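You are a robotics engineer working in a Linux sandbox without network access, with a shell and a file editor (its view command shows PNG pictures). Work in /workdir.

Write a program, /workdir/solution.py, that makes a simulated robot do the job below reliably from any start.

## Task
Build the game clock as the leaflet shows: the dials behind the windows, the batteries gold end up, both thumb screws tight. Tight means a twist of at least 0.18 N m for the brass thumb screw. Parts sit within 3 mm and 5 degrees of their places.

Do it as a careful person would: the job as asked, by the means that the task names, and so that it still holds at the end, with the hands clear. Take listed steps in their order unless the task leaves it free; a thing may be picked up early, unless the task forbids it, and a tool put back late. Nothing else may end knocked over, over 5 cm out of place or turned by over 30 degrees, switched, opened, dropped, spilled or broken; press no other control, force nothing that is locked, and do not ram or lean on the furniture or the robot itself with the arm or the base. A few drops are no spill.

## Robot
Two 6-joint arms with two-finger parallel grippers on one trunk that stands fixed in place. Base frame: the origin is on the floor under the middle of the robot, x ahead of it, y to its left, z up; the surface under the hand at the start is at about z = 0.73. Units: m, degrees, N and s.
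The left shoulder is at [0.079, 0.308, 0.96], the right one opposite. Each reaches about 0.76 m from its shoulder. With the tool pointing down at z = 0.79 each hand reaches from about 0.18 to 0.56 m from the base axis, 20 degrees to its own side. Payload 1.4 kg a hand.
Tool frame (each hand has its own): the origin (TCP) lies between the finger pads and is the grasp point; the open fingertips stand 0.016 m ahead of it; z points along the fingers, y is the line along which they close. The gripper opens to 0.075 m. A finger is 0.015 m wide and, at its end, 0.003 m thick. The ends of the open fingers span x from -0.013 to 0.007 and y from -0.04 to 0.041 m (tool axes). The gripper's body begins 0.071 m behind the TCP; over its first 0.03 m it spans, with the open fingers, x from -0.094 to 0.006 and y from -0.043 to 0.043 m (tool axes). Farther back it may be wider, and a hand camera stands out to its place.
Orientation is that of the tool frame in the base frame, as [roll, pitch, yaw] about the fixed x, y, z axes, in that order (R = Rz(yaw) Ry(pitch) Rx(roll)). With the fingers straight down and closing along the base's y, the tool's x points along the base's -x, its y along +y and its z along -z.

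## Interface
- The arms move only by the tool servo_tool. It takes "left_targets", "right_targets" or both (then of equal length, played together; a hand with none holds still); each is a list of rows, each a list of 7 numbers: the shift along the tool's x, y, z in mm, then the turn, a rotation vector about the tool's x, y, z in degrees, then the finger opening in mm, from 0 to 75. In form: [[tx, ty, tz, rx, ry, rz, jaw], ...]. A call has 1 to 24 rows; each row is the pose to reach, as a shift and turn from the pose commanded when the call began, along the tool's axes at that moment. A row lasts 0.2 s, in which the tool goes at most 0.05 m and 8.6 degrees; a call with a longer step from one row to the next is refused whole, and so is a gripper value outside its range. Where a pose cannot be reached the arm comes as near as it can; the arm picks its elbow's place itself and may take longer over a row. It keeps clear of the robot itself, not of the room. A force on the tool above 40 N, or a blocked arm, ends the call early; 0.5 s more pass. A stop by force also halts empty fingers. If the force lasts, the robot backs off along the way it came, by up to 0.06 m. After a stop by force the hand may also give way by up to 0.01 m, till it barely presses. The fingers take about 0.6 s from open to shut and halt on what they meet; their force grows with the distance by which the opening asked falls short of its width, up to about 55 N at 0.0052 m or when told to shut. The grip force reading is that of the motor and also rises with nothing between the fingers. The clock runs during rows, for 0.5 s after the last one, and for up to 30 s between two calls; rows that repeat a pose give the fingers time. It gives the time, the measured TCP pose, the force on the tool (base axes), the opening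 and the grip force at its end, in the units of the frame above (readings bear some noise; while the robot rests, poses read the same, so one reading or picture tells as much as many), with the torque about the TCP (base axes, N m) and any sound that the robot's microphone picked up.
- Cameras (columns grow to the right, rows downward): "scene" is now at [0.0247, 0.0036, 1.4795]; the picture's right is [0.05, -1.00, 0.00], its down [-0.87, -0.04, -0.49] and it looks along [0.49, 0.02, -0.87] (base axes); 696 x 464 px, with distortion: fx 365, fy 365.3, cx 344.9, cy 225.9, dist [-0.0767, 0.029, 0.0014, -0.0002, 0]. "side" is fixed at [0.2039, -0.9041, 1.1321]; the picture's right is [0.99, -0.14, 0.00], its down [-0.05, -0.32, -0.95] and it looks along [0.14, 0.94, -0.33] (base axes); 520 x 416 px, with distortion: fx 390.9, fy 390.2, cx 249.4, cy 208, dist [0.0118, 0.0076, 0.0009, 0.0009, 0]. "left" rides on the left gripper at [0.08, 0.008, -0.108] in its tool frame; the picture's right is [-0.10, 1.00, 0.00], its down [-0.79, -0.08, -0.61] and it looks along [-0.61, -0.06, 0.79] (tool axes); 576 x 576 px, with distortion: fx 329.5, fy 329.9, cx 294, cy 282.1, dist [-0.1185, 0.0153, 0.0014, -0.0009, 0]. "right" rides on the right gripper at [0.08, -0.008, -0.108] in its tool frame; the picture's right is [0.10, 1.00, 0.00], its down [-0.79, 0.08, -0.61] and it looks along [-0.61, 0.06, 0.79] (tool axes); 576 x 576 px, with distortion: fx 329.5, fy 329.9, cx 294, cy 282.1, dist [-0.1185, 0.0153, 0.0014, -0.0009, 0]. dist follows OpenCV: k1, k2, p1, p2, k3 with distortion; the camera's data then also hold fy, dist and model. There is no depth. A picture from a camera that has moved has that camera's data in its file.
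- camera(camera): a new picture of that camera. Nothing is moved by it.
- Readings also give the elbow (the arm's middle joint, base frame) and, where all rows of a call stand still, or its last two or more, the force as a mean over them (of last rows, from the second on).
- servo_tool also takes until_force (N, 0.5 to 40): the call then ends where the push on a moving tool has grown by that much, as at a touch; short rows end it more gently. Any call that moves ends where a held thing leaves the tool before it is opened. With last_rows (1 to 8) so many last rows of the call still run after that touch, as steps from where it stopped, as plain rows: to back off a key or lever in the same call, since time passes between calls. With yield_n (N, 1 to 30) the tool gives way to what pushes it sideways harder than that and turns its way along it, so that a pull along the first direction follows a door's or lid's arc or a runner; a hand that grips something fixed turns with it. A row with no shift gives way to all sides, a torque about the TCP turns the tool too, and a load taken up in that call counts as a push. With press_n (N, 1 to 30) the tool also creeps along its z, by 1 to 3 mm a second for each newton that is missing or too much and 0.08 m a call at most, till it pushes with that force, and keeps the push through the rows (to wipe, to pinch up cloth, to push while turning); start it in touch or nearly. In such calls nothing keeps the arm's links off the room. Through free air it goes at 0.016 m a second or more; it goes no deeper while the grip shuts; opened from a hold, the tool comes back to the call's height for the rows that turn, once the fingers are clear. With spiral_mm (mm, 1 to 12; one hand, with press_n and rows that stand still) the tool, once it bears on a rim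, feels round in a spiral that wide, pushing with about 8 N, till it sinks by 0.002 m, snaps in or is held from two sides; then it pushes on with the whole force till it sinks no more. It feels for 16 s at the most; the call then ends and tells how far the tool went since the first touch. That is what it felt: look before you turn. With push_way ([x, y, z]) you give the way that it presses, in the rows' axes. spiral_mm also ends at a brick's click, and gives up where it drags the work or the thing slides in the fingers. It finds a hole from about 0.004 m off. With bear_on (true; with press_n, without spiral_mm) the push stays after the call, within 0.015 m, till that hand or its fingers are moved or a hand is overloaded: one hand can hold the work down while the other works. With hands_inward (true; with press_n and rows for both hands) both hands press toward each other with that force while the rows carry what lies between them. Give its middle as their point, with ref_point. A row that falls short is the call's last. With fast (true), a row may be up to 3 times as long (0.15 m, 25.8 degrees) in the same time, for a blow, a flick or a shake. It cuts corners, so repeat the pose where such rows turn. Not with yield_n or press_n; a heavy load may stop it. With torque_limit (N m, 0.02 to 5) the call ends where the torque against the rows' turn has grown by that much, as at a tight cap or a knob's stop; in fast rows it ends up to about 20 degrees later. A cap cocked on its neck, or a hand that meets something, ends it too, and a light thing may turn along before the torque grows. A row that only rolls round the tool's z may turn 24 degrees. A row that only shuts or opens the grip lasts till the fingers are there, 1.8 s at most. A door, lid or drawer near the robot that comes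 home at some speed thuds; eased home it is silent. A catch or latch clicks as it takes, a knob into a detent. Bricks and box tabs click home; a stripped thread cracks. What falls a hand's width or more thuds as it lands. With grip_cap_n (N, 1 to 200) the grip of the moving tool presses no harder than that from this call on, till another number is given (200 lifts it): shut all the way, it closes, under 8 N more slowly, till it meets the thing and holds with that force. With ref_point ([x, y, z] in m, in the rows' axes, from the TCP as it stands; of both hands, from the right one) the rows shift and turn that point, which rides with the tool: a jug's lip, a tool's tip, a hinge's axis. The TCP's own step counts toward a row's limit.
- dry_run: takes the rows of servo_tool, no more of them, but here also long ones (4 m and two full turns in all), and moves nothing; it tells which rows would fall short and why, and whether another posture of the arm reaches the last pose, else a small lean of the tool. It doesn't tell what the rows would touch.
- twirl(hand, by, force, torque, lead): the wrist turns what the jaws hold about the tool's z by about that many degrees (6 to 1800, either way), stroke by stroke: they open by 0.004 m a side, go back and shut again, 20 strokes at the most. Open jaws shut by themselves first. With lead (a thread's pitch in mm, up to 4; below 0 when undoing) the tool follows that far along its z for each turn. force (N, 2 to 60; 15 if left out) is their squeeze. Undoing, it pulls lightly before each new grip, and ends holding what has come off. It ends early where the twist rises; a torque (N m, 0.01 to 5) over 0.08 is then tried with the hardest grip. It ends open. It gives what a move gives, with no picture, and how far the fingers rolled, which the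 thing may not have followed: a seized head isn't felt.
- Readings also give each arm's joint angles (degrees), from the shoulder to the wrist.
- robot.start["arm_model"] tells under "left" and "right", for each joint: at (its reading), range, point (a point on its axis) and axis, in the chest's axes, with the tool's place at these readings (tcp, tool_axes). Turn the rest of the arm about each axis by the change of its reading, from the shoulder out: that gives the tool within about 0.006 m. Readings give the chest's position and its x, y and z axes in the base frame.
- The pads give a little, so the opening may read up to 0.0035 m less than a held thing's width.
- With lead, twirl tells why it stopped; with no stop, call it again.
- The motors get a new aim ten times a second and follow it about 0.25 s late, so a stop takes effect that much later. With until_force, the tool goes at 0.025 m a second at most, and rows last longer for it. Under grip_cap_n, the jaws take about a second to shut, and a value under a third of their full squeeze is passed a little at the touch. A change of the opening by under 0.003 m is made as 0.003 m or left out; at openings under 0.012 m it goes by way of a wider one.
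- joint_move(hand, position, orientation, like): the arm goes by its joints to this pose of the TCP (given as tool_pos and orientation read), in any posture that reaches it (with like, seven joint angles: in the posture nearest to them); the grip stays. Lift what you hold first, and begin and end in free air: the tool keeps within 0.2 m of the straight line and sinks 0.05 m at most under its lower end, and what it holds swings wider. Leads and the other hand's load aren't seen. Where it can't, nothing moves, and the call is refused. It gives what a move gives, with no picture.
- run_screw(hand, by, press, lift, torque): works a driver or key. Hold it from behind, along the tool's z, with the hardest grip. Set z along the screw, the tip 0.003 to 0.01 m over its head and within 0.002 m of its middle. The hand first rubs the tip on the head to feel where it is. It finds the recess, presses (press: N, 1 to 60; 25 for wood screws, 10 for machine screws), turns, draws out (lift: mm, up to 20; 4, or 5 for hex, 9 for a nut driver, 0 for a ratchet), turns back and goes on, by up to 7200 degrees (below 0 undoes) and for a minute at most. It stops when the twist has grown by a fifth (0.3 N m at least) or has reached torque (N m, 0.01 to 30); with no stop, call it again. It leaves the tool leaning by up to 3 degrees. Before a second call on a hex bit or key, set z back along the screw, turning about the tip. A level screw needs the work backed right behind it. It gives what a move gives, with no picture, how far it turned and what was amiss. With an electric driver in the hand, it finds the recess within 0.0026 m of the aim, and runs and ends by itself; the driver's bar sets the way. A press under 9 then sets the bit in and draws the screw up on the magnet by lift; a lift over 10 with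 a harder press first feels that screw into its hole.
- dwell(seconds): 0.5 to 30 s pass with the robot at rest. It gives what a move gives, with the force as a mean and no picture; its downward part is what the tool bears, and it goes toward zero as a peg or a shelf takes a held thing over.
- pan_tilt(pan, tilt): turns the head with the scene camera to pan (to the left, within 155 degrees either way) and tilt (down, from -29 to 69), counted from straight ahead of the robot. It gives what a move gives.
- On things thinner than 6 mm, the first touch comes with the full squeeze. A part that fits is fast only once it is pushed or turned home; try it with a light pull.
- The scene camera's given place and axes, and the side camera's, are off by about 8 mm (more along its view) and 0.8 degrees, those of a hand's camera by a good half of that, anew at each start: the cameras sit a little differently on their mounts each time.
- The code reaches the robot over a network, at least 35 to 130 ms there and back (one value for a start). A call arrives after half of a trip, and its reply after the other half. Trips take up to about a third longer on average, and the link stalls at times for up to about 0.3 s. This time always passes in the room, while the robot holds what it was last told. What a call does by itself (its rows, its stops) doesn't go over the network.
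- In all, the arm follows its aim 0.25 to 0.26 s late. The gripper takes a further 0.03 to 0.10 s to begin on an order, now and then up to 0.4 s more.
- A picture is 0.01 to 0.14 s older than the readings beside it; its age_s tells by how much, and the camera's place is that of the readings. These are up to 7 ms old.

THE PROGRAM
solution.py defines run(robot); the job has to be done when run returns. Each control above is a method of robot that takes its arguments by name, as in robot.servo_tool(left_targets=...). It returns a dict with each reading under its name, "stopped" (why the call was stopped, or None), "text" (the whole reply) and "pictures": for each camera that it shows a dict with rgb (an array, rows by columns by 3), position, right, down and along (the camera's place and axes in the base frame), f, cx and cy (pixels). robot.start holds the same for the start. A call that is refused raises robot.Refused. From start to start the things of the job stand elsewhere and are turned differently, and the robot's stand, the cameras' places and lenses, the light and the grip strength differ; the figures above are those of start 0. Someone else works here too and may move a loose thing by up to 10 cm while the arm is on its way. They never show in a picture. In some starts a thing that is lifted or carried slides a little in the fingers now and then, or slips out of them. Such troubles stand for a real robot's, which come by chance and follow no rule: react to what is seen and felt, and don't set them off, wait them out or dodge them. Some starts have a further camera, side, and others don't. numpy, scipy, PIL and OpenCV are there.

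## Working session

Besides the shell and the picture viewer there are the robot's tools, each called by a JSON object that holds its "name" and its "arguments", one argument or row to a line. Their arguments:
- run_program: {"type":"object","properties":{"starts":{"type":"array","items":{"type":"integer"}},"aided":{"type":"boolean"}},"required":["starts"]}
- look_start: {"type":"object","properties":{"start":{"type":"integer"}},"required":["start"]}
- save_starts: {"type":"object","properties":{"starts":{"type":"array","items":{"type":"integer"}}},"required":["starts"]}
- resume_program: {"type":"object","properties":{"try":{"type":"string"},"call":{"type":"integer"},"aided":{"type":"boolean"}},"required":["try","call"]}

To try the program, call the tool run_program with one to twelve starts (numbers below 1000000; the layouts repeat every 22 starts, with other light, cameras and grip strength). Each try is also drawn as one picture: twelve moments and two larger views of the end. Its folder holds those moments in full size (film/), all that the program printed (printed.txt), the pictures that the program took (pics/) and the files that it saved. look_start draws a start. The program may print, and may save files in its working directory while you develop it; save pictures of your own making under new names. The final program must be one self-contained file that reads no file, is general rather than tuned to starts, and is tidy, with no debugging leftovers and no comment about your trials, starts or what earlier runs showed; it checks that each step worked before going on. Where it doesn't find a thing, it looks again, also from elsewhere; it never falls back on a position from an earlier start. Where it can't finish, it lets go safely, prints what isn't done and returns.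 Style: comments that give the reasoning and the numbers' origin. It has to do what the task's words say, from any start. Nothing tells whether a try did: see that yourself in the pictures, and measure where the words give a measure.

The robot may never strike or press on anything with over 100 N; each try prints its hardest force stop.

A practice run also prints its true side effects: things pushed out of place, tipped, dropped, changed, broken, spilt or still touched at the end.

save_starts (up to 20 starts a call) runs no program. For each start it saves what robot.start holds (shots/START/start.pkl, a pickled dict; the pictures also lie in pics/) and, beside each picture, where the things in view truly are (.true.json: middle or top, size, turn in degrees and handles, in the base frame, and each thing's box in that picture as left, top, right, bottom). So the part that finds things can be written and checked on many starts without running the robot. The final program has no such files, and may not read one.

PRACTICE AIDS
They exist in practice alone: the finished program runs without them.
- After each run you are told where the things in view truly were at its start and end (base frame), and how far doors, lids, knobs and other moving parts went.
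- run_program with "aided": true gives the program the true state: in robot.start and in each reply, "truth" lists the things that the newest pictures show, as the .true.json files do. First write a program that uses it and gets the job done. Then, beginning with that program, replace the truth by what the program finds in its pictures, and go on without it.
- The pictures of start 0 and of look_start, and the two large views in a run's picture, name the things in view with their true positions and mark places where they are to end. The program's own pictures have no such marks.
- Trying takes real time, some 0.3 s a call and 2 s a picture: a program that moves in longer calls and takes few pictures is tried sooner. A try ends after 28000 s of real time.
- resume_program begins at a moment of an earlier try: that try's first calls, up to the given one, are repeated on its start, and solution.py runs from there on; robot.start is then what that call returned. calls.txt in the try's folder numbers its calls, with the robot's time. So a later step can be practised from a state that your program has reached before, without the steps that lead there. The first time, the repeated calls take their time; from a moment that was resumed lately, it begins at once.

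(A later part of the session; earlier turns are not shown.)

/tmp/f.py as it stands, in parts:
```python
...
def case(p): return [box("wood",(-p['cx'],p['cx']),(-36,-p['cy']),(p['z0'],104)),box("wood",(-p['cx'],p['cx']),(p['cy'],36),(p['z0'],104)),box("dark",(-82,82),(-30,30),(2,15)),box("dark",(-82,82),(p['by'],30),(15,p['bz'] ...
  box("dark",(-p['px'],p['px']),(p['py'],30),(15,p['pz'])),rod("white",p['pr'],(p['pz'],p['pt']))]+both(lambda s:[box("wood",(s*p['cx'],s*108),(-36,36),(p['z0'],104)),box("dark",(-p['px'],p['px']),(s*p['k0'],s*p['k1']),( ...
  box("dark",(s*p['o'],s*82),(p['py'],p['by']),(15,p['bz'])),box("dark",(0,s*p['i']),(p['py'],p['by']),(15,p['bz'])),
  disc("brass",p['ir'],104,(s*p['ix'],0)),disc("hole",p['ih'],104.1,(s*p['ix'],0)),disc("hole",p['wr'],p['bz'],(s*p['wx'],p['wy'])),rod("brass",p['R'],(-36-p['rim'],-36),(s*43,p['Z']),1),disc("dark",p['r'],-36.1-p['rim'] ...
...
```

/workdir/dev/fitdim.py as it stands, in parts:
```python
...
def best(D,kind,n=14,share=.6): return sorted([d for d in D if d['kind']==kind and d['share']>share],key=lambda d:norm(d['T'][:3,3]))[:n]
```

{"name": "run_program", "arguments": {
  "starts": [254,255,256,257,258,259,260,261,262,263,265,275]
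}}

```text
start 254: the program ran to its end; ended at 1315 s after 679 calls; force stops 0; side effects: none; picture: runs/062_start254/film.png
truly, at the start (base frame, m): wooden clock case middle [0.609, 0.195, 0.782], turned 85.0 degrees; clear dial pane middle [0.558, 0.42, 0.778], turned -102.0 degrees; clock movement middle [0.461, 0.462, 0.768], turned 163.0 degrees; blue battery middle [0.376, 0.568, 0.755], turned 8.0 degrees; black clock plunger middle [0.47, 0.306, 0.75], turned -110.0 degrees; clock movement middle [0.497, 0.127, 0.768], turned -82.0 degrees; blue battery middle [0.443, 0.218, 0.755], turned 111.0 degrees; white clock plunger middle [0.451, -0.11, 0.75], turned -82.0 degrees; orange rocker bar middle [0.415, -0.019, 0.734], turned 140.0 degrees; wooden clock top middle [0.536, -0.176, 0.745], turned 80.0 degrees; brass thumb screw middle [0.532, 0.27, 0.739], turned -21.0 degrees; brass thumb screw middle [0.596, 0.02, 0.739], turned 89.0 degrees; small parts holder middle [0.31, 0.42, 0.741], turned -90.0 degrees; rocker rest middle [0.345, 0.12, 0.736], turned -90.0 degrees; small parts holder middle [0.31, -0.18, 0.741], turned -90.0 degrees; pane holder middle [0.559, 0.42, 0.74], turned -102.0 degrees
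truly, at the end (base frame, m): wooden clock case middle [0.338, 0.261, 0.782], turned 45.0 degrees; clear dial pane middle [0.357, 0.24, 0.785], turned -135.0 degrees; clock movement middle [0.316, 0.222, 0.784], turned 45.0 degrees; blue battery middle [0.294, 0.244, 0.801], turned -25.0 degrees; black clock plunger middle [0.308, 0.231, 0.85], turned 93.0 degrees; clock movement middle [0.377, 0.283, 0.784], turned 45.0 degrees; blue battery middle [0.355, 0.305, 0.801], turned 152.0 degrees; white clock plunger middle [0.369, 0.291, 0.85], turned 10.0 degrees; orange rocker bar middle [0.338, 0.261, 0.826], turned -137.0 degrees; wooden clock top middle [0.338, 0.261, 0.843], turned 45.0 degrees; brass thumb screw middle [0.27, 0.194, 0.841], turned 85.0 degrees; brass thumb screw middle [0.405, 0.327, 0.841], turned 50.0 degrees; small parts holder middle [0.31, 0.42, 0.741], turned -90.0 degrees; small parts holder middle [0.31, -0.18, 0.741], turned -90.0 degrees
Trouble: the black plunger lies otherwise than it seemed.
Trouble: the hand does not get down to the screw.
Trouble: a place is out of the left arm's reach.
The clock is built; its screws took over 0.23 and 0.24 N m.

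start 255: the program ran to its end; ended at 1703 s after 874 calls; force stops 0; side effects: none; picture: runs/062_start255/film.png
truly, at the start (base frame, m): wooden clock case middle [0.607, 0.096, 0.782], turned -93.0 degrees; clear dial pane middle [0.619, 0.357, 0.778], turned -88.0 degrees; clock movement middle [0.55, 0.391, 0.768], turned -106.0 degrees; blue battery middle [0.483, 0.12, 0.755], turned 133.0 degrees; black clock plunger middle [0.33, 0.238, 0.75], turned 101.0 degrees; clock movement middle [0.507, -0.33, 0.768], turned -108.0 degrees; blue battery middle [0.462, -0.109, 0.755], turned 22.0 degrees; white clock plunger middle [0.41, -0.109, 0.75], turned -66.0 degrees; orange rocker bar middle [0.41, 0.101, 0.736], turned -143.0 degrees; wooden clock top middle [0.599, -0.171, 0.745], turned 43.0 degrees; brass thumb screw middle [0.449, 0.184, 0.739], turned 167.0 degrees; brass thumb screw middle [0.456, -0.198, 0.739], turned -157.0 degrees; small parts holder middle [0.36, -0.23, 0.741], turned -90.0 degrees; small parts holder middle [0.36, 0.37, 0.741], turned -90.0 degrees; rocker rest middle [0.353, 0.069, 0.736], turned -93.0 degrees
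truly, at the end (base frame, m): wooden clock case middle [0.43, 0.363, 0.782], turned -90.0 degrees; clear dial pane middle [0.402, 0.362, 0.785], turned -90.0 degrees; clock movement middle [0.418, 0.405, 0.784], turned -90.0 degrees; blue battery middle [0.449, 0.406, 0.801], turned 82.0 degrees; black clock plunger middle [0.429, 0.406, 0.85], turned -31.0 degrees; clock movement middle [0.419, 0.319, 0.784], turned -90.0 degrees; blue battery middle [0.45, 0.32, 0.801], turned 81.0 degrees; white clock plunger middle [0.429, 0.319, 0.85], turned 154.0 degrees; orange rocker bar middle [0.43, 0.362, 0.826], turned -91.0 degrees; wooden clock top middle [0.43, 0.362, 0.843], turned 90.0 degrees; brass thumb screw middle [0.43, 0.458, 0.841], turned 173.0 degrees; brass thumb screw middle [0.43, 0.268, 0.841], turned -160.0 degrees; small parts holder middle [0.36, 0.37, 0.741], turned -90.0 degrees; small parts holder middle [0.36, -0.23, 0.741], turned -90.0 degrees
Trouble: the right arm was stopped: stopped in row 6 (right hand): the held thing left the tool; the commanded pose is now the measured one.
The movement was dropped.
Trouble: the left arm was stopped: stopped in row 12 (left hand): the held thing left the tool; the commanded pose is now the measured one.
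The movement was dropped.
Trouble: the movement is not where it was.
Trouble: the movement can't be made out from above it.
The clock is built; its screws took over 0.24 and 0.26 N m.

start 256: the program ran to its end; ended at 1701 s after 879 calls; force stops 0; side effects: none; picture: runs/062_start256/film.png
truly, at the start (base frame, m): wooden clock case middle [0.546, 0.032, 0.782], turned -79.0 degrees; clear dial pane middle [0.496, 0.299, 0.778], turned -115.0 degrees; clock movement middle [0.455, 0.487, 0.768], turned -63.0 degrees; blue battery middle [0.355, 0.513, 0.755], turned 120.0 degrees; black clock plunger middle [0.374, 0.283, 0.75], turned -167.0 degrees; clock movement middle [0.484, -0.26, 0.768], turned 33.0 degrees; blue battery middle [0.201, -0.263, 0.755], turned 161.0 degrees; white clock plunger middle [0.399, 0.07, 0.75], turned 77.0 degrees; orange rocker bar middle [0.369, 0.159, 0.734], turned 22.0 degrees; wooden clock top middle [0.327, -0.098, 0.745], turned 175.0 degrees; brass thumb screw middle [0.461, 0.038, 0.739], turned -47.0 degrees; brass thumb screw middle [0.199, -0.2, 0.739], turned 139.0 degrees; rocker rest middle [0.295, 0.02, 0.736], turned -90.0 degrees; small parts holder middle [0.26, 0.32, 0.741], turned -90.0 degrees; small parts holder middle [0.26, -0.28, 0.741], turned -90.0 degrees; pane holder middle [0.496, 0.298, 0.74], turned -115.0 degrees
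truly, at the end (base frame, m): wooden clock case middle [0.221, 0.105, 0.782], turned -89.0 degrees; clear dial pane middle [0.193, 0.104, 0.785], turned 91.0 degrees; clock movement middle [0.21, 0.061, 0.784], turned -89.0 degrees; blue battery middle [0.24, 0.148, 0.801], turned 172.0 degrees; black clock plunger middle [0.221, 0.148, 0.85], turned 143.0 degrees; clock movement middle [0.209, 0.148, 0.784], turned -89.0 degrees; blue battery middle [0.241, 0.062, 0.801], turned -153.0 degrees; white clock plunger middle [0.222, 0.062, 0.85], turned 14.0 degrees; orange rocker bar middle [0.221, 0.105, 0.826], turned -89.0 degrees; wooden clock top middle [0.222, 0.105, 0.843], turned 91.0 degrees; brass thumb screw middle [0.22, 0.2, 0.841], turned -25.0 degrees; brass thumb screw middle [0.223, 0.01, 0.841], turned -88.0 degrees; small parts holder middle [0.26, 0.32, 0.741], turned -90.0 degrees; small parts holder middle [0.26, -0.28, 0.741], turned -90.0 degrees
Trouble: the left arm was stopped: stopped in row 9 (left hand): the held thing left the tool; the commanded pose is now the measured one.
The movement was dropped.
Trouble: the left arm was stopped: out of reach.
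Trouble: the left arm was stopped: stopped in row 6 (left hand): the held thing left the tool; the commanded pose is now the measured one.
The screw was dropped.
Trouble: the right arm was stopped: stopped in row 5 (right hand): the held thing left the tool; the commanded pose is now the measured one.
The screw was dropped.
Trouble: the fingers missed a screw's head.
Trouble: the fingers missed a screw's head.
The clock is built; its screws took over 0.27 and 0.22 N m.

start 257: the program ran to its end; ended at 1471 s after 703 calls; force stops 0; side effects: none; picture: runs/062_start257/film.png
truly, at the start (base frame, m): wooden clock case middle [0.571, 0.179, 0.782], turned -97.0 degrees; clear dial pane middle [0.429, 0.447, 0.778], turned -71.0 degrees; clock movement middle [0.467, 0.286, 0.768], turned 107.0 degrees; blue battery middle [0.522, 0.319, 0.755], turned -91.0 degrees; black clock plunger middle [0.207, 0.607, 0.75], turned -7.0 degrees; clock movement middle [0.377, 0.243, 0.768], turned 53.0 degrees; blue battery middle [0.241, 0.241, 0.755], turned -93.0 degrees; white clock plunger middle [0.208, 0.046, 0.75], turned 73.0 degrees; orange rocker bar middle [0.257, 0.146, 0.734], turned -79.0 degrees; wooden clock top middle [0.431, -0.12, 0.745], turned -9.0 degrees; brass thumb screw middle [0.397, 0.582, 0.739], turned -105.0 degrees; brass thumb screw middle [0.305, 0.076, 0.739], turned -175.0 degrees; small parts holder middle [0.26, -0.03, 0.741], turned -90.0 degrees; rocker rest middle [0.295, 0.27, 0.736], turned -90.0 degrees; pane holder middle [0.43, 0.448, 0.74], turned -71.0 degrees; small parts holder middle [0.26, 0.57, 0.741], turned -90.0 degrees
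truly, at the end (base frame, m): wooden clock case middle [0.396, 0.062, 0.782], turned -105.0 degrees; clear dial pane middle [0.369, 0.069, 0.785], turned -105.0 degrees; clock movement middle [0.374, 0.023, 0.784], turned -105.0 degrees; blue battery middle [0.426, 0.098, 0.801], turned -116.0 degrees; black clock plunger middle [0.407, 0.103, 0.85], turned -171.0 degrees; clock movement middle [0.396, 0.106, 0.784], turned -106.0 degrees; blue battery middle [0.404, 0.015, 0.801], turned -4.0 degrees; white clock plunger middle [0.384, 0.02, 0.85], turned 22.0 degrees; orange rocker bar middle [0.396, 0.062, 0.826], turned -106.0 degrees; wooden clock top middle [0.396, 0.062, 0.843], turned 75.0 degrees; brass thumb screw middle [0.421, 0.154, 0.841], turned 68.0 degrees; brass thumb screw middle [0.371, -0.03, 0.841], turned -95.0 degrees; small parts holder middle [0.26, 0.57, 0.741], turned -90.0 degrees; rocker rest middle [0.295, 0.27, 0.736], turned -90.0 degrees; pane holder middle [0.43, 0.448, 0.74], turned -71.0 degrees
Trouble: the movement can't be made out from above it.
The clock is built; its screws took over 0.23 and 0.22 N m.

start 258: the program ran to its end; ended at 1375 s after 670 calls; force stops 0; side effects: none; picture: runs/062_start258/film.png
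truly, at the start (base frame, m): wooden clock case middle [0.635, 0.153, 0.782], turned -177.0 degrees; clear dial pane middle [0.587, 0.442, 0.778], turned -94.0 degrees; clock movement middle [0.368, 0.264, 0.768], turned -79.0 degrees; blue battery middle [0.567, 0.313, 0.755], turned 42.0 degrees; black clock plunger middle [0.371, 0.625, 0.75], turned 81.0 degrees; clock movement middle [0.475, 0.016, 0.768], turned -86.0 degrees; blue battery middle [0.393, -0.209, 0.755], turned 171.0 degrees; white clock plunger middle [0.468, -0.145, 0.75], turned -76.0 degrees; orange rocker bar middle [0.505, 0.283, 0.734], turned 98.0 degrees; wooden clock top middle [0.624, -0.051, 0.745], turned -60.0 degrees; brass thumb screw middle [0.462, 0.606, 0.739], turned 86.0 degrees; brass thumb screw middle [0.488, -0.08, 0.739], turned 10.0 degrees; small parts holder middle [0.41, -0.08, 0.741], turned -90.0 degrees; small parts holder middle [0.41, 0.52, 0.741], turned -90.0 degrees; rocker rest middle [0.445, 0.22, 0.736], turned -90.0 degrees; pane holder middle [0.588, 0.442, 0.74], turned -94.0 degrees
truly, at the end (base frame, m): wooden clock case middle [0.359, 0.137, 0.782], turned -92.0 degrees; clear dial pane middle [0.331, 0.137, 0.785], turned 88.0 degrees; clock movement middle [0.348, 0.18, 0.784], turned -92.0 degrees; black clock plunger middle [0.36, 0.179, 0.85], turned 132.0 degrees; clock movement middle [0.346, 0.094, 0.784], turned -92.0 degrees; blue battery middle [0.377, 0.093, 0.801], turned 75.0 degrees; white clock plunger middle [0.357, 0.094, 0.85], turned -62.0 degrees; orange rocker bar middle [0.359, 0.137, 0.826], turned 89.0 degrees; wooden clock top middle [0.359, 0.137, 0.843], turned -92.0 degrees; brass thumb screw middle [0.356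, 0.042, 0.841], turned 44.0 degrees; brass thumb screw middle [0.362, 0.232, 0.841], turned 23.0 degrees; small parts holder middle [0.41, 0.52, 0.741], turned -90.0 degrees; small parts holder middle [0.41, -0.08, 0.741], turned -90.0 degrees
Trouble: the left arm was stopped: out of reach.
Trouble: the left arm was stopped: stopped in row 3 (left hand): the held thing left the tool; the commanded pose is now the measured one.
The screw was dropped.
The clock is built; its screws took over 0.24 and 0.22 N m.

start 259: the program ran to its end; ended at 1280 s after 637 calls; force stops 0; side effects: none; picture: runs/062_start259/film.png
truly, at the start (base frame, m): wooden clock case middle [0.522, -0.059, 0.782], turned -82.0 degrees; clear dial pane middle [0.601, 0.211, 0.778], turned -117.0 degrees; clock movement middle [0.486, 0.175, 0.768], turned 131.0 degrees; blue battery middle [0.471, 0.388, 0.755], turned 146.0 degrees; black clock plunger middle [0.336, 0.423, 0.75], turned 140.0 degrees; clock movement middle [0.615, -0.223, 0.768], turned 14.0 degrees; blue battery middle [0.423, -0.365, 0.755], turned 25.0 degrees; white clock plunger middle [0.443, -0.227, 0.75], turned 120.0 degrees; orange rocker bar middle [0.641, -0.113, 0.734], turned 86.0 degrees; wooden clock top middle [0.569, -0.354, 0.745], turned -169.0 degrees; brass thumb screw middle [0.412, 0.109, 0.739], turned 156.0 degrees; brass thumb screw middle [0.447, -0.449, 0.739], turned 41.0 degrees; small parts holder middle [0.36, 0.27, 0.741], turned -90.0 degrees; rocker rest middle [0.395, -0.03, 0.736], turned -90.0 degrees; small parts holder middle [0.36, -0.33, 0.741], turned -90.0 degrees
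truly, at the end (base frame, m): wooden clock case middle [0.332, -0.051, 0.782], turned 90.0 degrees; clear dial pane middle [0.361, -0.051, 0.785], turned 90.0 degrees; clock movement middle [0.344, -0.094, 0.784], turned 90.0 degrees; blue battery middle [0.312, -0.008, 0.801], turned 106.0 degrees; black clock plunger middle [0.332, -0.094, 0.85], turned 77.0 degrees; clock movement middle [0.344, -0.008, 0.784], turned 90.0 degrees; blue battery middle [0.313, -0.094, 0.801], turned -25.0 degrees; white clock plunger middle [0.332, -0.008, 0.85], turned -78.0 degrees; orange rocker bar middle [0.332, -0.051, 0.826], turned 91.0 degrees; wooden clock top middle [0.332, -0.051, 0.843], turned 90.0 degrees; brass thumb screw middle [0.332, -0.146, 0.841], turned 130.0 degrees; brass thumb screw middle [0.332, 0.044, 0.841], turned 131.0 degrees; small parts holder middle [0.36, 0.27, 0.741], turned -90.0 degrees; small parts holder middle [0.36, -0.33, 0.741], turned -90.0 degrees
Trouble: the battery is not where it was.
Trouble: the left arm was stopped: out of reach.
The clock is built; its screws took over 0.23 and 0.24 N m.

start 260: the program ran to its end; ended at 1500 s after 752 calls; force stops 0; side effects: none; picture: runs/062_start260/film.png
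truly, at the start (base frame, m): wooden clock case middle [0.556, -0.051, 0.782], turned 83.0 degrees; clear dial pane middle [0.538, 0.205, 0.778], turned -80.0 degrees; clock movement middle [0.72, -0.04, 0.768], turned -138.0 degrees; blue battery middle [0.466, 0.263, 0.755], turned -26.0 degrees; black clock plunger middle [0.423, 0.334, 0.75], turned 18.0 degrees; clock movement middle [0.489, -0.229, 0.768], turned 90.0 degrees; blue battery middle [0.366, -0.144, 0.755], turned 57.0 degrees; white clock plunger middle [0.463, -0.598, 0.75], turned 25.0 degrees; orange rocker bar middle [0.417, 0.064, 0.734], turned -12.0 degrees; wooden clock top middle [0.631, -0.322, 0.745], turned -86.0 degrees; brass thumb screw middle [0.348, 0.243, 0.739], turned 61.0 degrees; brass thumb screw middle [0.457, -0.365, 0.742], turned 92.0 degrees; small parts holder middle [0.41, -0.38, 0.741], turned -90.0 degrees; small parts holder middle [0.41, 0.22, 0.741], turned -90.0 degrees; pane holder middle [0.539, 0.206, 0.74], turned -80.0 degrees
truly, at the end (base frame, m): wooden clock case middle [0.357, -0.118, 0.782], turned 90.0 degrees; clear dial pane middle [0.385, -0.118, 0.785], turned -90.0 degrees; clock movement middle [0.368, -0.075, 0.784], turned 90.0 degrees; blue battery middle [0.337, -0.075, 0.801], turned 52.0 degrees; black clock plunger middle [0.357, -0.161, 0.85], turned -48.0 degrees; clock movement middle [0.368, -0.161, 0.784], turned 90.0 degrees; blue battery middle [0.338, -0.161, 0.801], turned 87.0 degrees; white clock plunger middle [0.356, -0.075, 0.85], turned 78.0 degrees; orange rocker bar middle [0.357, -0.118, 0.826], turned 89.0 degrees; wooden clock top middle [0.356, -0.118, 0.843], turned -90.0 degrees; brass thumb screw middle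 [0.357, -0.213, 0.841], turned -165.0 degrees; brass thumb screw middle [0.356, -0.023, 0.841], turned -87.0 degrees; small parts holder middle [0.41, -0.38, 0.741], turned -90.0 degrees; small parts holder middle [0.41, 0.22, 0.741], turned -90.0 degrees
Trouble: the case is not where it was.
Trouble: the hand does not get down to the screw.
The clock is built; its screws took over 0.25 and 0.22 N m.

start 261: the program ran to its end; ended at 1619 s after 787 calls; force stops 0; side effects: none; picture: runs/062_start261/film.png
truly, at the start (base frame, m): wooden clock case middle [0.629, -0.109, 0.782], turned 11.0 degrees; clear dial pane middle [0.805, 0.131, 0.778], turned -116.0 degrees; clock movement middle [0.639, 0.116, 0.768], turned 9.0 degrees; blue battery middle [0.509, 0.197, 0.755], turned -87.0 degrees; black clock plunger middle [0.734, 0.276, 0.75], turned -86.0 degrees; clock movement middle [0.53, 0.008, 0.768], turned -142.0 degrees; blue battery middle [0.406, -0.081, 0.755], turned 92.0 degrees; white clock plunger middle [0.507, -0.295, 0.75], turned 159.0 degrees; orange rocker bar middle [0.333, 0.002, 0.734], turned -104.0 degrees; wooden clock top middle [0.357, -0.33, 0.745], turned 44.0 degrees; brass thumb screw middle [0.444, 0.128, 0.739], turned 6.0 degrees; brass thumb screw middle [0.454, -0.042, 0.739], turned 129.0 degrees; small parts holder middle [0.233, -0.134, 0.741], turned -135.0 degrees; rocker rest middle [0.47, 0.053, 0.736], turned -135.0 degrees
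truly, at the end (base frame, m): wooden clock case middle [0.375, -0.36, 0.782], turned -92.0 degrees; clear dial pane middle [0.347, -0.36, 0.785], turned 88.0 degrees; clock movement middle [0.366, -0.317, 0.784], turned -91.0 degrees; blue battery middle [0.393, -0.404, 0.801], turned -148.0 degrees; black clock plunger middle [0.376, -0.318, 0.85], turned -130.0 degrees; clock movement middle [0.363, -0.403, 0.784], turned -92.0 degrees; blue battery middle [0.396, -0.318, 0.801], turned 1.0 degrees; white clock plunger middle [0.374, -0.404, 0.85], turned 16.0 degrees; orange rocker bar middle [0.375, -0.361, 0.826], turned -93.0 degrees; wooden clock top middle [0.375, -0.361, 0.843], turned -92.0 degrees; brass thumb screw middle [0.372, -0.455, 0.841], turned 138.0 degrees; brass thumb screw middle [0.378, -0.265, 0.841], turned 115.0 degrees
Trouble: there is no way to bring the rocker to its place.
Trouble: the top lies otherwise than it seemed.
Trouble: the hand does not get down to the black plunger.
The clock is built; its screws took over 0.23 and 0.24 N m.

start 262: the program ran to its end; ended at 1507 s after 750 calls; force stops 0; side effects: none; picture: runs/062_start262/film.png
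truly, at the start (base frame, m): wooden clock case middle [0.597, -0.03, 0.782], turned 67.0 degrees; clear dial pane middle [0.581, 0.313, 0.778], turned -61.0 degrees; clock movement middle [0.503, 0.145, 0.768], turned -101.0 degrees; blue battery middle [0.376, 0.238, 0.755], turned 66.0 degrees; black clock plunger middle [0.671, 0.135, 0.75], turned -125.0 degrees; clock movement middle [0.482, -0.311, 0.768], turned 84.0 degrees; blue battery middle [0.556, -0.283, 0.755], turned 69.0 degrees; white clock plunger middle [0.394, -0.163, 0.75], turned 89.0 degrees; orange rocker bar middle [0.483, -0.119, 0.734], turned -96.0 degrees; wooden clock top middle [0.699, -0.276, 0.745], turned -164.0 degrees; brass thumb screw middle [0.581, 0.178, 0.739], turned 17.0 degrees; brass thumb screw middle [0.421, -0.097, 0.739], turned -66.0 degrees; small parts holder middle [0.41, -0.28, 0.741], turned -90.0 degrees; rocker rest middle [0.445, 0.02, 0.736], turned -90.0 degrees; small parts holder middle [0.412, 0.197, 0.741], turned -91.0 degrees; pane holder middle [0.582, 0.313, 0.74], turned -61.0 degrees
truly, at the end (base frame, m): wooden clock case middle [0.377, 0.4, 0.782], turned 91.0 degrees; clear dial pane middle [0.405, 0.4, 0.785], turned 91.0 degrees; clock movement middle [0.388, 0.357, 0.784], turned 91.0 degrees; blue battery middle [0.358, 0.357, 0.801], turned 166.0 degrees; black clock plunger middle [0.377, 0.357, 0.85], turned -169.0 degrees; clock movement middle [0.388, 0.443, 0.784], turned 90.0 degrees; blue battery middle [0.357, 0.443, 0.801], turned 32.0 degrees; white clock plunger middle [0.376, 0.443, 0.85], turned -147.0 degrees; orange rocker bar middle [0.377, 0.4, 0.826], turned 91.0 degrees; wooden clock top middle [0.376, 0.4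, 0.843], turned -89.0 degrees; brass thumb screw middle [0.376, 0.495, 0.841], turned -103.0 degrees; brass thumb screw middle [0.378, 0.305, 0.841], turned -126.0 degrees; small parts holder middle [0.41, -0.28, 0.741], turned -90.0 degrees; small parts holder middle [0.412, 0.197, 0.741], turned -91.0 degrees
Trouble: the right arm was stopped: stopped in row 7 (right hand): the held thing left the tool; the commanded pose is now the measured one.
The movement was dropped.
The clock is built; its screws took over 0.20 and 0.23 N m.

start 263: the program ran to its end; ended at 1314 s after 662 calls; force stops 0; side effects: none; picture: runs/062_start263/film.png
truly, at the start (base frame, m): wooden clock case middle [0.536, 0.331, 0.782], turned 155.0 degrees; clear dial pane middle [0.561, 0.601, 0.778], turned -91.0 degrees; clock movement middle [0.326, 0.76, 0.768], turned -69.0 degrees; blue battery middle [0.645, 0.455, 0.755], turned 123.0 degrees; black clock plunger middle [0.457, 0.467, 0.75], turned 78.0 degrees; clock movement middle [0.287, 0.248, 0.768], turned 84.0 degrees; blue battery middle [0.505, -0.146, 0.755], turned 30.0 degrees; white clock plunger middle [0.568, 0.195, 0.75], turned 62.0 degrees; orange rocker bar middle [0.314, 0.444, 0.734], turned 40.0 degrees; wooden clock top middle [0.424, 0.038, 0.745], turned -88.0 degrees; brass thumb screw middle [0.518, 0.454, 0.739], turned 15.0 degrees; brass thumb screw middle [0.357, 0.214, 0.739], turned -121.0 degrees; small parts holder middle [0.31, 0.02, 0.741], turned -90.0 degrees; small parts holder middle [0.31, 0.62, 0.741], turned -90.0 degrees; rocker rest middle [0.345, 0.32, 0.736], turned -90.0 degrees; pane holder middle [0.561, 0.601, 0.74], turned -91.0 degrees
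truly, at the end (base frame, m): wooden clock case middle [0.439, 0.301, 0.782], turned 105.0 degrees; clear dial pane middle [0.467, 0.308, 0.785], turned 106.0 degrees; clock movement middle [0.438, 0.345, 0.784], turned 105.0 degrees; blue battery middle [0.409, 0.337, 0.801], turned 134.0 degrees; black clock plunger middle [0.451, 0.259, 0.85], turned 137.0 degrees; clock movement middle [0.461, 0.262, 0.784], turned 105.0 degrees; blue battery middle [0.432, 0.254, 0.801], turned 96.0 degrees; white clock plunger middle [0.429, 0.342, 0.85], turned -92.0 degrees; orange rocker bar middle [0.44, 0.301, 0.826], turned -74.0 degrees; wooden clock top middle [0.44, 0.3, 0.843], turned -75.0 degrees; brass thumb screw middle [0.414, 0.392, 0.841], turned 159.0 degrees; brass thumb screw middle [0.465, 0.209, 0.841], turned -156.0 degrees; small parts holder middle [0.31, 0.62, 0.741], turned -90.0 degrees; rocker rest middle [0.345, 0.32, 0.736], turned -90.0 degrees
Trouble: the white plunger does not look right in the fingers.
Trouble: the left arm was stopped: stopped in row 9 (left hand): the held thing left the tool; the commanded pose is now the measured one.
The screw was dropped.
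The clock is built; its screws took over 0.21 and 0.25 N m.

start 265: the program ran to its end; ended at 1409 s after 683 calls; force stops 0; side effects: none; picture: runs/062_start265/film.png
truly, at the start (base frame, m): wooden clock case middle [0.631, -0.053, 0.782], turned -97.0 degrees; clear dial pane middle [0.535, 0.236, 0.778], turned -95.0 degrees; clock movement middle [0.46, 0.304, 0.768], turned -105.0 degrees; blue battery middle [0.471, 0.049, 0.755], turned -71.0 degrees; black clock plunger middle [0.447, 0.503, 0.75], turned 54.0 degrees; clock movement middle [0.439, -0.462, 0.768], turned 77.0 degrees; blue battery middle [0.348, -0.138, 0.755], turned -77.0 degrees; white clock plunger middle [0.491, -0.012, 0.75], turned -121.0 degrees; orange rocker bar middle [0.54, -0.303, 0.734], turned -114.0 degrees; wooden clock top middle [0.669, -0.347, 0.745], turned -92.0 degrees; brass thumb screw middle [0.326, 0.119, 0.739], turned 149.0 degrees; brass thumb screw middle [0.4, -0.156, 0.739], turned -175.0 degrees; small parts holder middle [0.36, 0.27, 0.741], turned -90.0 degrees; small parts holder middle [0.36, -0.33, 0.741], turned -90.0 degrees; rocker rest middle [0.395, -0.03, 0.736], turned -90.0 degrees; pane holder middle [0.536, 0.236, 0.74], turned -95.0 degrees
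truly, at the end (base frame, m): wooden clock case middle [0.313, 0.059, 0.782], turned -91.0 degrees; clear dial pane middle [0.285, 0.06, 0.785], turned 89.0 degrees; clock movement middle [0.302, 0.102, 0.784], turned -91.0 degrees; blue battery middle [0.334, 0.101, 0.801], turned -132.0 degrees; black clock plunger middle [0.314, 0.101, 0.85], turned -81.0 degrees; clock movement middle [0.302, 0.016, 0.784], turned -91.0 degrees; blue battery middle [0.332, 0.015, 0.801], turned -136.0 degrees; white clock plunger middle [0.313, 0.015, 0.85], turned 102.0 degrees; orange rocker bar middle [0.313, 0.058, 0.826], turned -91.0 degrees; wooden clock top middle [0.313, 0.058, 0.843], turned 89.0 degrees; brass thumb screw middle [0.315, 0.154, 0.841], turned 100.0 degrees; brass thumb screw middle [0.312, -0.036, 0.841], turned -125.0 degrees; small parts holder middle [0.36, -0.33, 0.741], turned -90.0 degrees; small parts holder middle [0.36, 0.27, 0.741], turned -90.0 degrees
The clock is built; its screws took over 0.27 and 0.24 N m.

start 275: the program ran to its end; ended at 1687 s after 823 calls; force stops 0; side effects: none; picture: runs/062_start275/film.png
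truly, at the start (base frame, m): wooden clock case middle [0.576, 0.162, 0.782], turned -130.0 degrees; clear dial pane middle [0.622, 0.407, 0.778], turned -103.0 degrees; clock movement middle [0.377, 0.665, 0.768], turned -170.0 degrees; blue battery middle [0.52, 0.318, 0.755], turned -1.0 degrees; black clock plunger middle [0.489, 0.384, 0.75], turned -111.0 degrees; clock movement middle [0.452, -0.156, 0.768], turned 87.0 degrees; blue battery middle [0.537, -0.245, 0.755], turned -115.0 degrees; white clock plunger middle [0.422, 0.102, 0.75], turned 151.0 degrees; orange rocker bar middle [0.357, 0.279, 0.739], turned -155.0 degrees; wooden clock top middle [0.589, -0.064, 0.745], turned 132.0 degrees; brass thumb screw middle [0.479, 0.46, 0.739], turned -105.0 degrees; brass thumb screw middle [0.428, -0.075, 0.739], turned -36.0 degrees; small parts holder middle [0.36, 0.47, 0.741], turned -90.0 degrees; rocker rest middle [0.378, 0.313, 0.736], turned -61.0 degrees; small parts holder middle [0.36, -0.13, 0.741], turned -90.0 degrees
truly, at the end (base frame, m): wooden clock case middle [0.324, 0.121, 0.782], turned 90.0 degrees; clear dial pane middle [0.353, 0.121, 0.785], turned 90.0 degrees; clock movement middle [0.336, 0.163, 0.784], turned 90.0 degrees; blue battery middle [0.305, 0.078, 0.801], turned -41.0 degrees; black clock plunger middle [0.324, 0.077, 0.85], turned -114.0 degrees; clock movement middle [0.335, 0.078, 0.784], turned 90.0 degrees; blue battery middle [0.305, 0.164, 0.801], turned -179.0 degrees; white clock plunger middle [0.325, 0.163, 0.85], turned -116.0 degrees; orange rocker bar middle [0.325, 0.12, 0.826], turned 91.0 degrees; wooden clock top middle [0.324, 0.12, 0.843], turned 90.0 degrees; brass thumb screw middle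 [0.324, 0.026, 0.841], turned 97.0 degrees; brass thumb screw middle [0.325, 0.216, 0.841], turned -173.0 degrees; small parts holder middle [0.36, 0.47, 0.741], turned -90.0 degrees; rocker rest middle [0.378, 0.315, 0.736], turned -61.0 degrees
Trouble: the left arm was stopped: stopped in row 8 (left hand): the held thing left the tool; the commanded pose is now the measured one.
The case was dropped.
Trouble: the left arm was stopped: stopped in row 8 (left hand): the held thing left the tool; the commanded pose is now the measured one.
The movement was dropped.
Trouble: the screw lies otherwise than it seemed.
The clock is built; its screws took over 0.24 and 0.22 N m.
```

View /workdir/runs/062_start258/film.png

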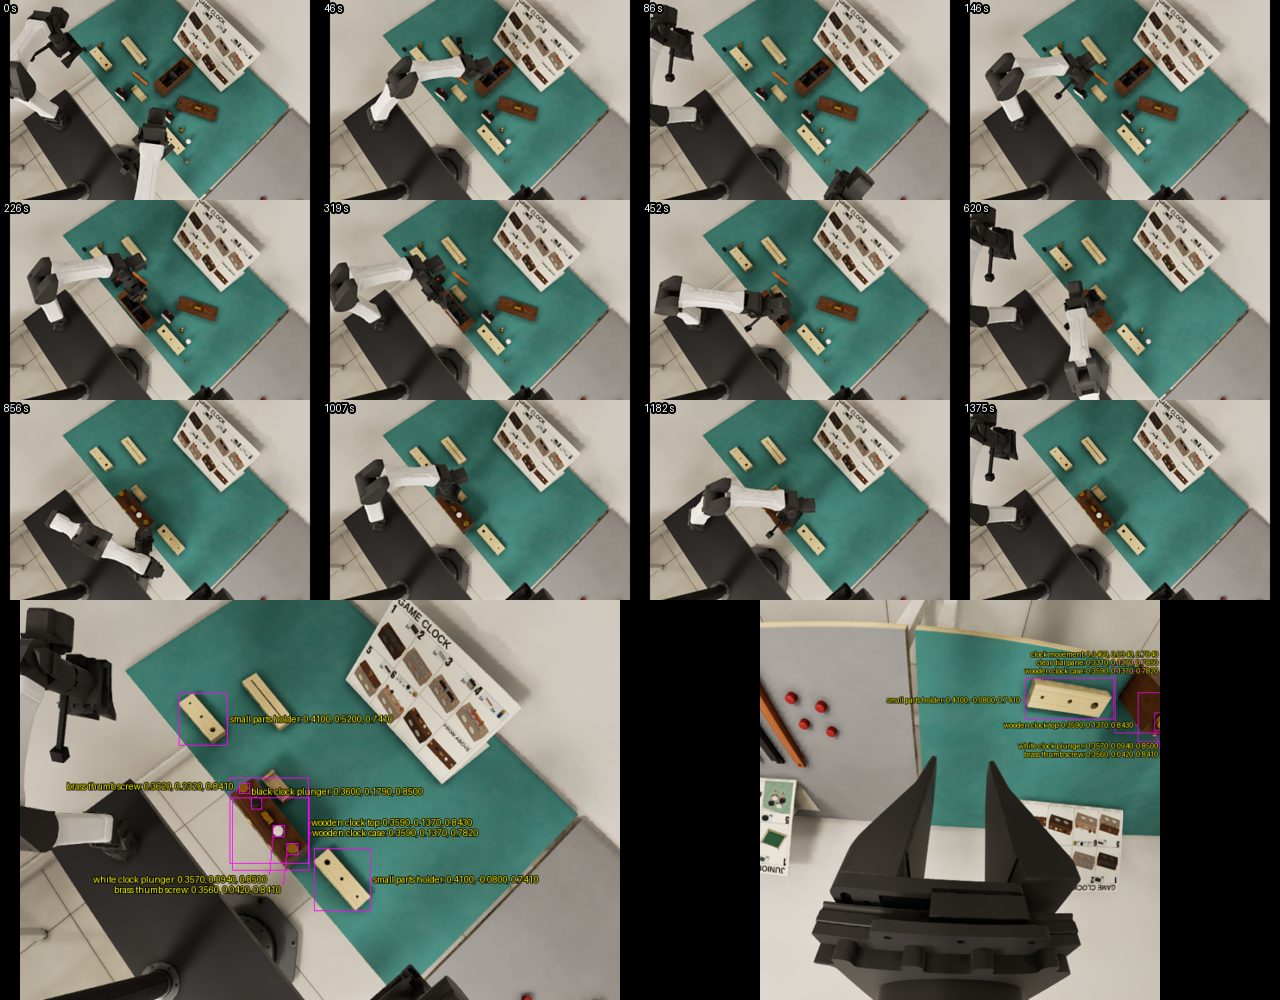

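```bash
cd /workdir; ls runs/062_start258 runs/062_start258/film; ls runs/062_start258/pics | wc -l; ls runs/062_start258/pics | grep png | tr '\n' ' ' | cut -c1-3000; cmp solution.py final_062.py && cmp solution.py runs/062_start258/solution.py && echo same
```

```text
runs/062_start258:
calls.txt
film
film.png
pics
printed.txt
solution.py

runs/062_start258/film:
00_0s.png
01_46s.png
02_86s.png
03_146s.png
04_226s.png
05_319s.png
06_452s.png
07_620s.png
08_856s.png
09_1007s.png
10_1182s.png
11_1375s.png
338
000_left.png 000_right.png 000_scene.png 000_side.png 005_left.png 007_right.png 015_left.png 019_left.png 023_left.png 027_left.png 035_right.png 039_right.png 043_right.png 047_right.png 055_left.png 059_left.png 062_left.png 066_left.png 071_left.png 075_left.png 077_left.png 082_left.png 085_left.png 091_left.png 096_left.png 099_left.png 101_left.png 108_left.png 113_left.png 126_left.png 130_left.png 132_left.png 136_left.png 142_left.png 149_left.png 153_left.png 157_left.png 159_left.png 168_left.png 174_left.png 178_left.png 189_left.png 192_left.png 198_left.png 201_left.png 203_left.png 209_left.png 214_left.png 216_left.png 221_left.png 226_left.png 230_left.png 233_left.png 235_left.png 242_left.png 245_left.png 247_left.png 252_left.png 257_left.png 261_left.png 264_left.png 266_left.png 270_left.png 274_left.png 276_left.png 279_left.png 281_left.png 284_left.png 290_left.png 293_left.png 295_left.png 299_left.png 302_left.png 304_left.png 309_left.png 312_left.png 318_right.png 321_right.png 323_right.png 328_right.png 332_right.png 336_right.png 339_right.png 342_right.png 347_right.png 350_right.png 352_right.png 358_right.png 361_right.png 365_right.png 370_right.png 372_right.png 375_right.png 381_left.png 384_left.png 386_left.png 391_left.png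 394_left.png 396_left.png 399_left.png 402_left.png 408_right.png 411_right.png 414_right.png 418_right.png 421_right.png 423_right.png 427_right.png 430_right.png 438_left.png 441_left.png 443_left.png 453_left.png 457_left.png 459_left.png 462_left.png 468_left.png 472_left.png 475_left.png 479_left.png 482_left.png 484_left.png 488_left.png 495_left.png 498_left.png 502_left.png 505_left.png 507_left.png 511_left.png 516_left.png 518_left.png 520_left.png 523_left.png 529_left.png 531_left.png 537_left.png 543_left.png 548_left.png 553_left.png 559_left.png 564_left.png 569_left.png 574_left.png 580_left.png 585_left.png 590_left.png 595_left.png 601_left.png 607_left.png 613_left.png 624_left.png 627_left.png 629_left.png 636_left.png 641_left.png 646_left.png 652_left.png 658_left.png 663_left.png 668_left.png 674_left.png 679_left.png 685_left.png 690_left.png 695_left.png 701_left.png 706_left.png 713_left.png 723_left.png 
same
```

```bash
cd /workdir; cat > dev/sheet.py <<'E'
import sys,glob,cv2,numpy as np
run=sys.argv[1];ims=[]
for n in sys.argv[2:]:
    f=glob.glob(f'/workdir/runs/{run}/pics/{int(n):03d}_*.png')[0]
    im=cv2.imread(f);im=np.clip(255*(im/255.)**0.7,0,255).astype(np.uint8)[:420];cv2.putText(im,n,(5,25),0,.9,(0,255,255),2);ims.append(im)
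ims+=[0*ims[0]]*(-len(ims)%3)
cv2.imwrite('/workdir/v/a.png',np.vstack([np.hstack(ims[i:i+3]) for i in range(0,len(ims),3)]))
E
python dev/sheet.py 062_start258 302 304 309 312 332 336 339 342 365
```

```text
(no output)
```

View /workdir/v/a.png

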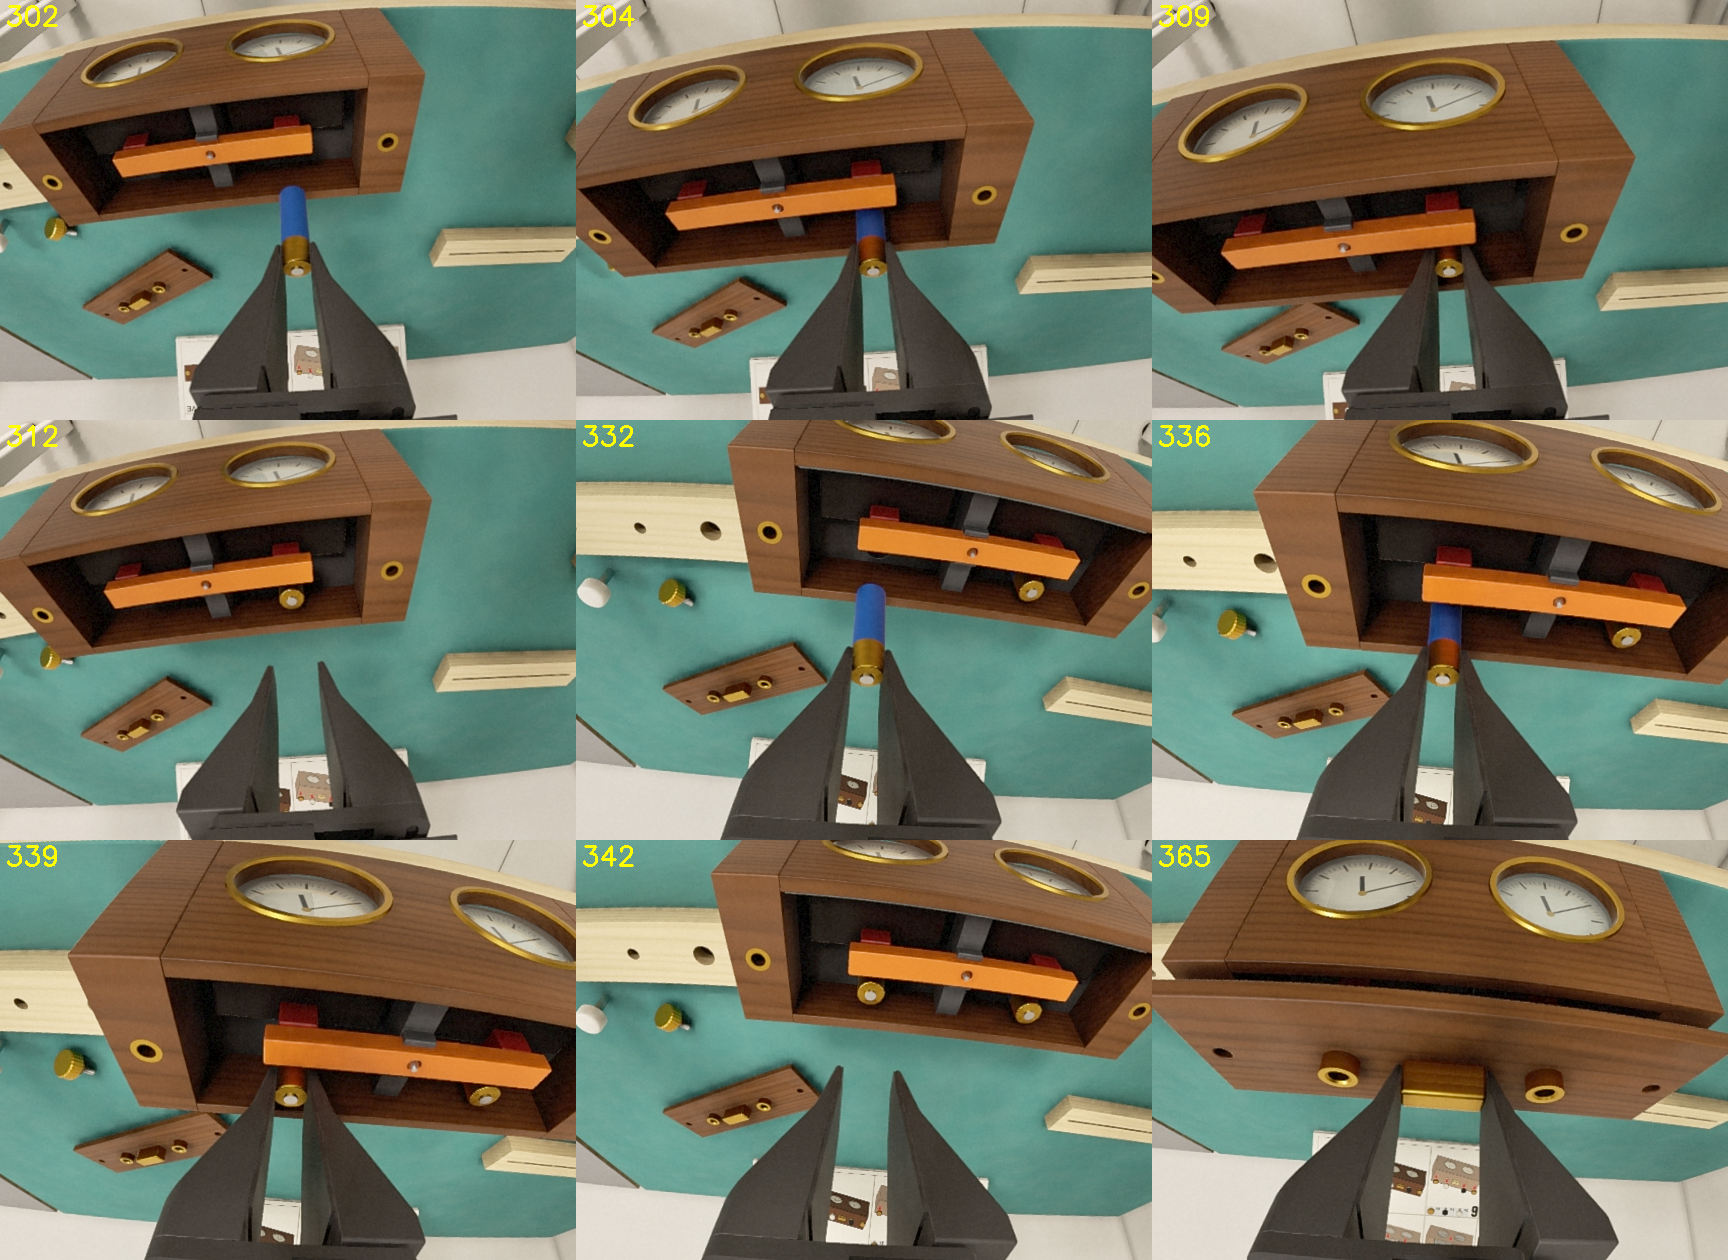

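```bash
cd /workdir; cat > dev/inside.py <<'E'
import glob,cv2,numpy as np
ims=[]
for s in (254,255,256,257,258,259,260,261,262,263,265,275):
    fs=sorted(glob.glob(f'/workdir/runs/062_start{s}/pics/*.png'),key=lambda f:int(f.split('/')[-1].split('_')[0]));best=None
    for f in fs[4:]:
        im=cv2.imread(f);h=cv2.cvtColor(im,cv2.COLOR_BGR2HSV)
        m=((h[...,0]>=8)&(h[...,0]<=18)&(h[...,1]>130)&(h[...,2]>165)).astype(np.uint8)
        m=cv2.morphologyEx(m,cv2.MORPH_OPEN,np.ones((7,7)))
        n,l,st,c=cv2.connectedComponentsWithStats(m)
        for i in range(1,n):
            (cx,cy),(a,b),_=cv2.minAreaRect(np.argwhere(l==i)[:,::-1].astype(np.float32))
            if st[i,4]>1800 and 5<max(a,b)/max(min(a,b),1)<16 and cy<330: best=f
    im=cv2.imread(best);im=np.clip(255*(im/255.)**0.7,0,255).astype(np.uint8)[:400]
    cv2.putText(im,f'{s} {best.split("/")[-1][:-4]}',(5,25),0,.8,(0,255,255),2);ims.append(im)
cv2.imwrite('/workdir/v/a.png',np.vstack([np.hstack(ims[i:i+3]) for i in range(0,12,3)]))
E
python dev/inside.py
cat > dev/meas.py <<'E'
import numpy as np
# case(x,y,yaw); pane; mov; mov; bat; bat; black; white; rocker; top; screw; screw  (x,y[,yaw])
D={254:[(338,261,45),(357,240,-135),(316,222,45),(377,283,45),(294,244),(355,305),(308,231),(369,291),(338,261,-137),(338,261,45),(270,194),(405,327)],
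255:[(430,363,-90),(402,362,-90),(418,405,-90),(419,319,-90),(449,406),(450,320),(429,406),(429,319),(430,362,-91),(430,362,90),(430,458),(430,268)],
256:[(221,105,-89),(193,104,91),(210,61,-89),(209,148,-89),(240,148),(241,62),(221,148),(222,62),(221,105,-89),(222,105,91),(220,200),(223,10)],
257:[(396,62,-105),(369,69,-105),(374,23,-105),(396,106,-106),(426,98),(404,15),(407,103),(384,20),(396,62,-106),(396,62,75),(421,154),(371,-30)],
258:[(359,137,-92),(331,137,88),(348,180,-92),(346,94,-92),(377,93),(377,93),(360,179),(357,94),(359,137,89),(359,137,-92),(356,42),(362,232)],
259:[(332,-51,90),(361,-51,90),(344,-94,90),(344,-8,90),(312,-8),(313,-94),(332,-94),(332,-8),(332,-51,91),(332,-51,90),(332,-146),(332,44)],
260:[(357,-118,90),(385,-118,-90),(368,-75,90),(368,-161,90),(337,-75),(338,-161),(357,-161),(356,-75),(357,-118,89),(356,-118,-90),(357,-213),(356,-23)],
261:[(375,-360,-92),(347,-360,88),(366,-317,-91),(363,-403,-92),(393,-404),(396,-318),(376,-318),(374,-404),(375,-361,-93),(375,-361,-92),(372,-455),(378,-265)],
262:[(377,400,91),(405,400,91),(388,357,91),(388,443,90),(358,357),(357,443),(377,357),(376,443),(377,400,91),(376,400,-89),(376,495),(378,305)],
263:[(439,301,105),(467,308,106),(438,345,105),(461,262,105),(409,337),(432,254),(451,259),(429,342),(440,301,-74),(440,300,-75),(414,392),(465,209)],
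265:[(313,59,-91),(285,60,89),(302,102,-91),(302,16,-91),(334,101),(332,15),(314,101),(313,15),(313,58,-91),(313,58,89),(315,154),(312,-36)],
275:[(324,121,90),(353,121,90),(336,163,90),(335,78,90),(305,78),(305,164),(324,77),(325,163),(325,120,91),(324,120,90),(324,26),(325,216)]}
W=[(0,-28.3),(43,-11.5),(43,-11.5),(43,19.5),(43,19.5),(-43,0),(43,0),(0,0),(0,0),(95,0),(95,0)]
for s,P in D.items():
    x,y,a=P[0];c,n=np.cos(np.radians(a)),np.sin(np.radians(a));e=[];t=[]
    for k,(p,w) in enumerate(zip(P[1:],W)):
        u,v=c*(p[0]-x)+n*(p[1]-y),-n*(p[0]-x)+c*(p[1]-y)
        e.append(np.hypot((u if k in(5,6) else abs(u))-w[0],v-w[1]))
        if len(p)>2: per=360 if k in(1,2) else 180;t.append(abs((p[2]-a+per/2)%per-per/2))
    print(s,'max off %.1f mm, max turn %d deg'%(max(e),max(t)))
E
python dev/meas.py
```

```text
254 max off 1.4 mm, max turn 2 deg
255 max off 1.4 mm, max turn 1 deg
256 max off 1.0 mm, max turn 0 deg
257 max off 1.0 mm, max turn 1 deg
258 max off 1.1 mm, max turn 1 deg
259 max off 0.7 mm, max turn 1 deg
260 max off 1.0 mm, max turn 1 deg
261 max off 1.1 mm, max turn 1 deg
262 max off 1.3 mm, max turn 1 deg
263 max off 1.4 mm, max turn 1 deg
265 max off 1.3 mm, max turn 0 deg
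275 max off 1.4 mm, max turn 1 deg[ WARN:0@2.684] global loadsave.cpp:275 findDecoder imread_(''): can't open/read file: check file path/integrity
Traceback (most recent call last):
  File "/workdir/dev/inside.py", line 13, in <module>
    im=cv2.imread(best);im=np.clip(255*(im/255.)**0.7,0,255).astype(np.uint8)[:400]
                                        ~~^~~~~
TypeError: unsupported operand type(s) for /: 'NoneType' and 'float'
```

View /workdir/v/a.png

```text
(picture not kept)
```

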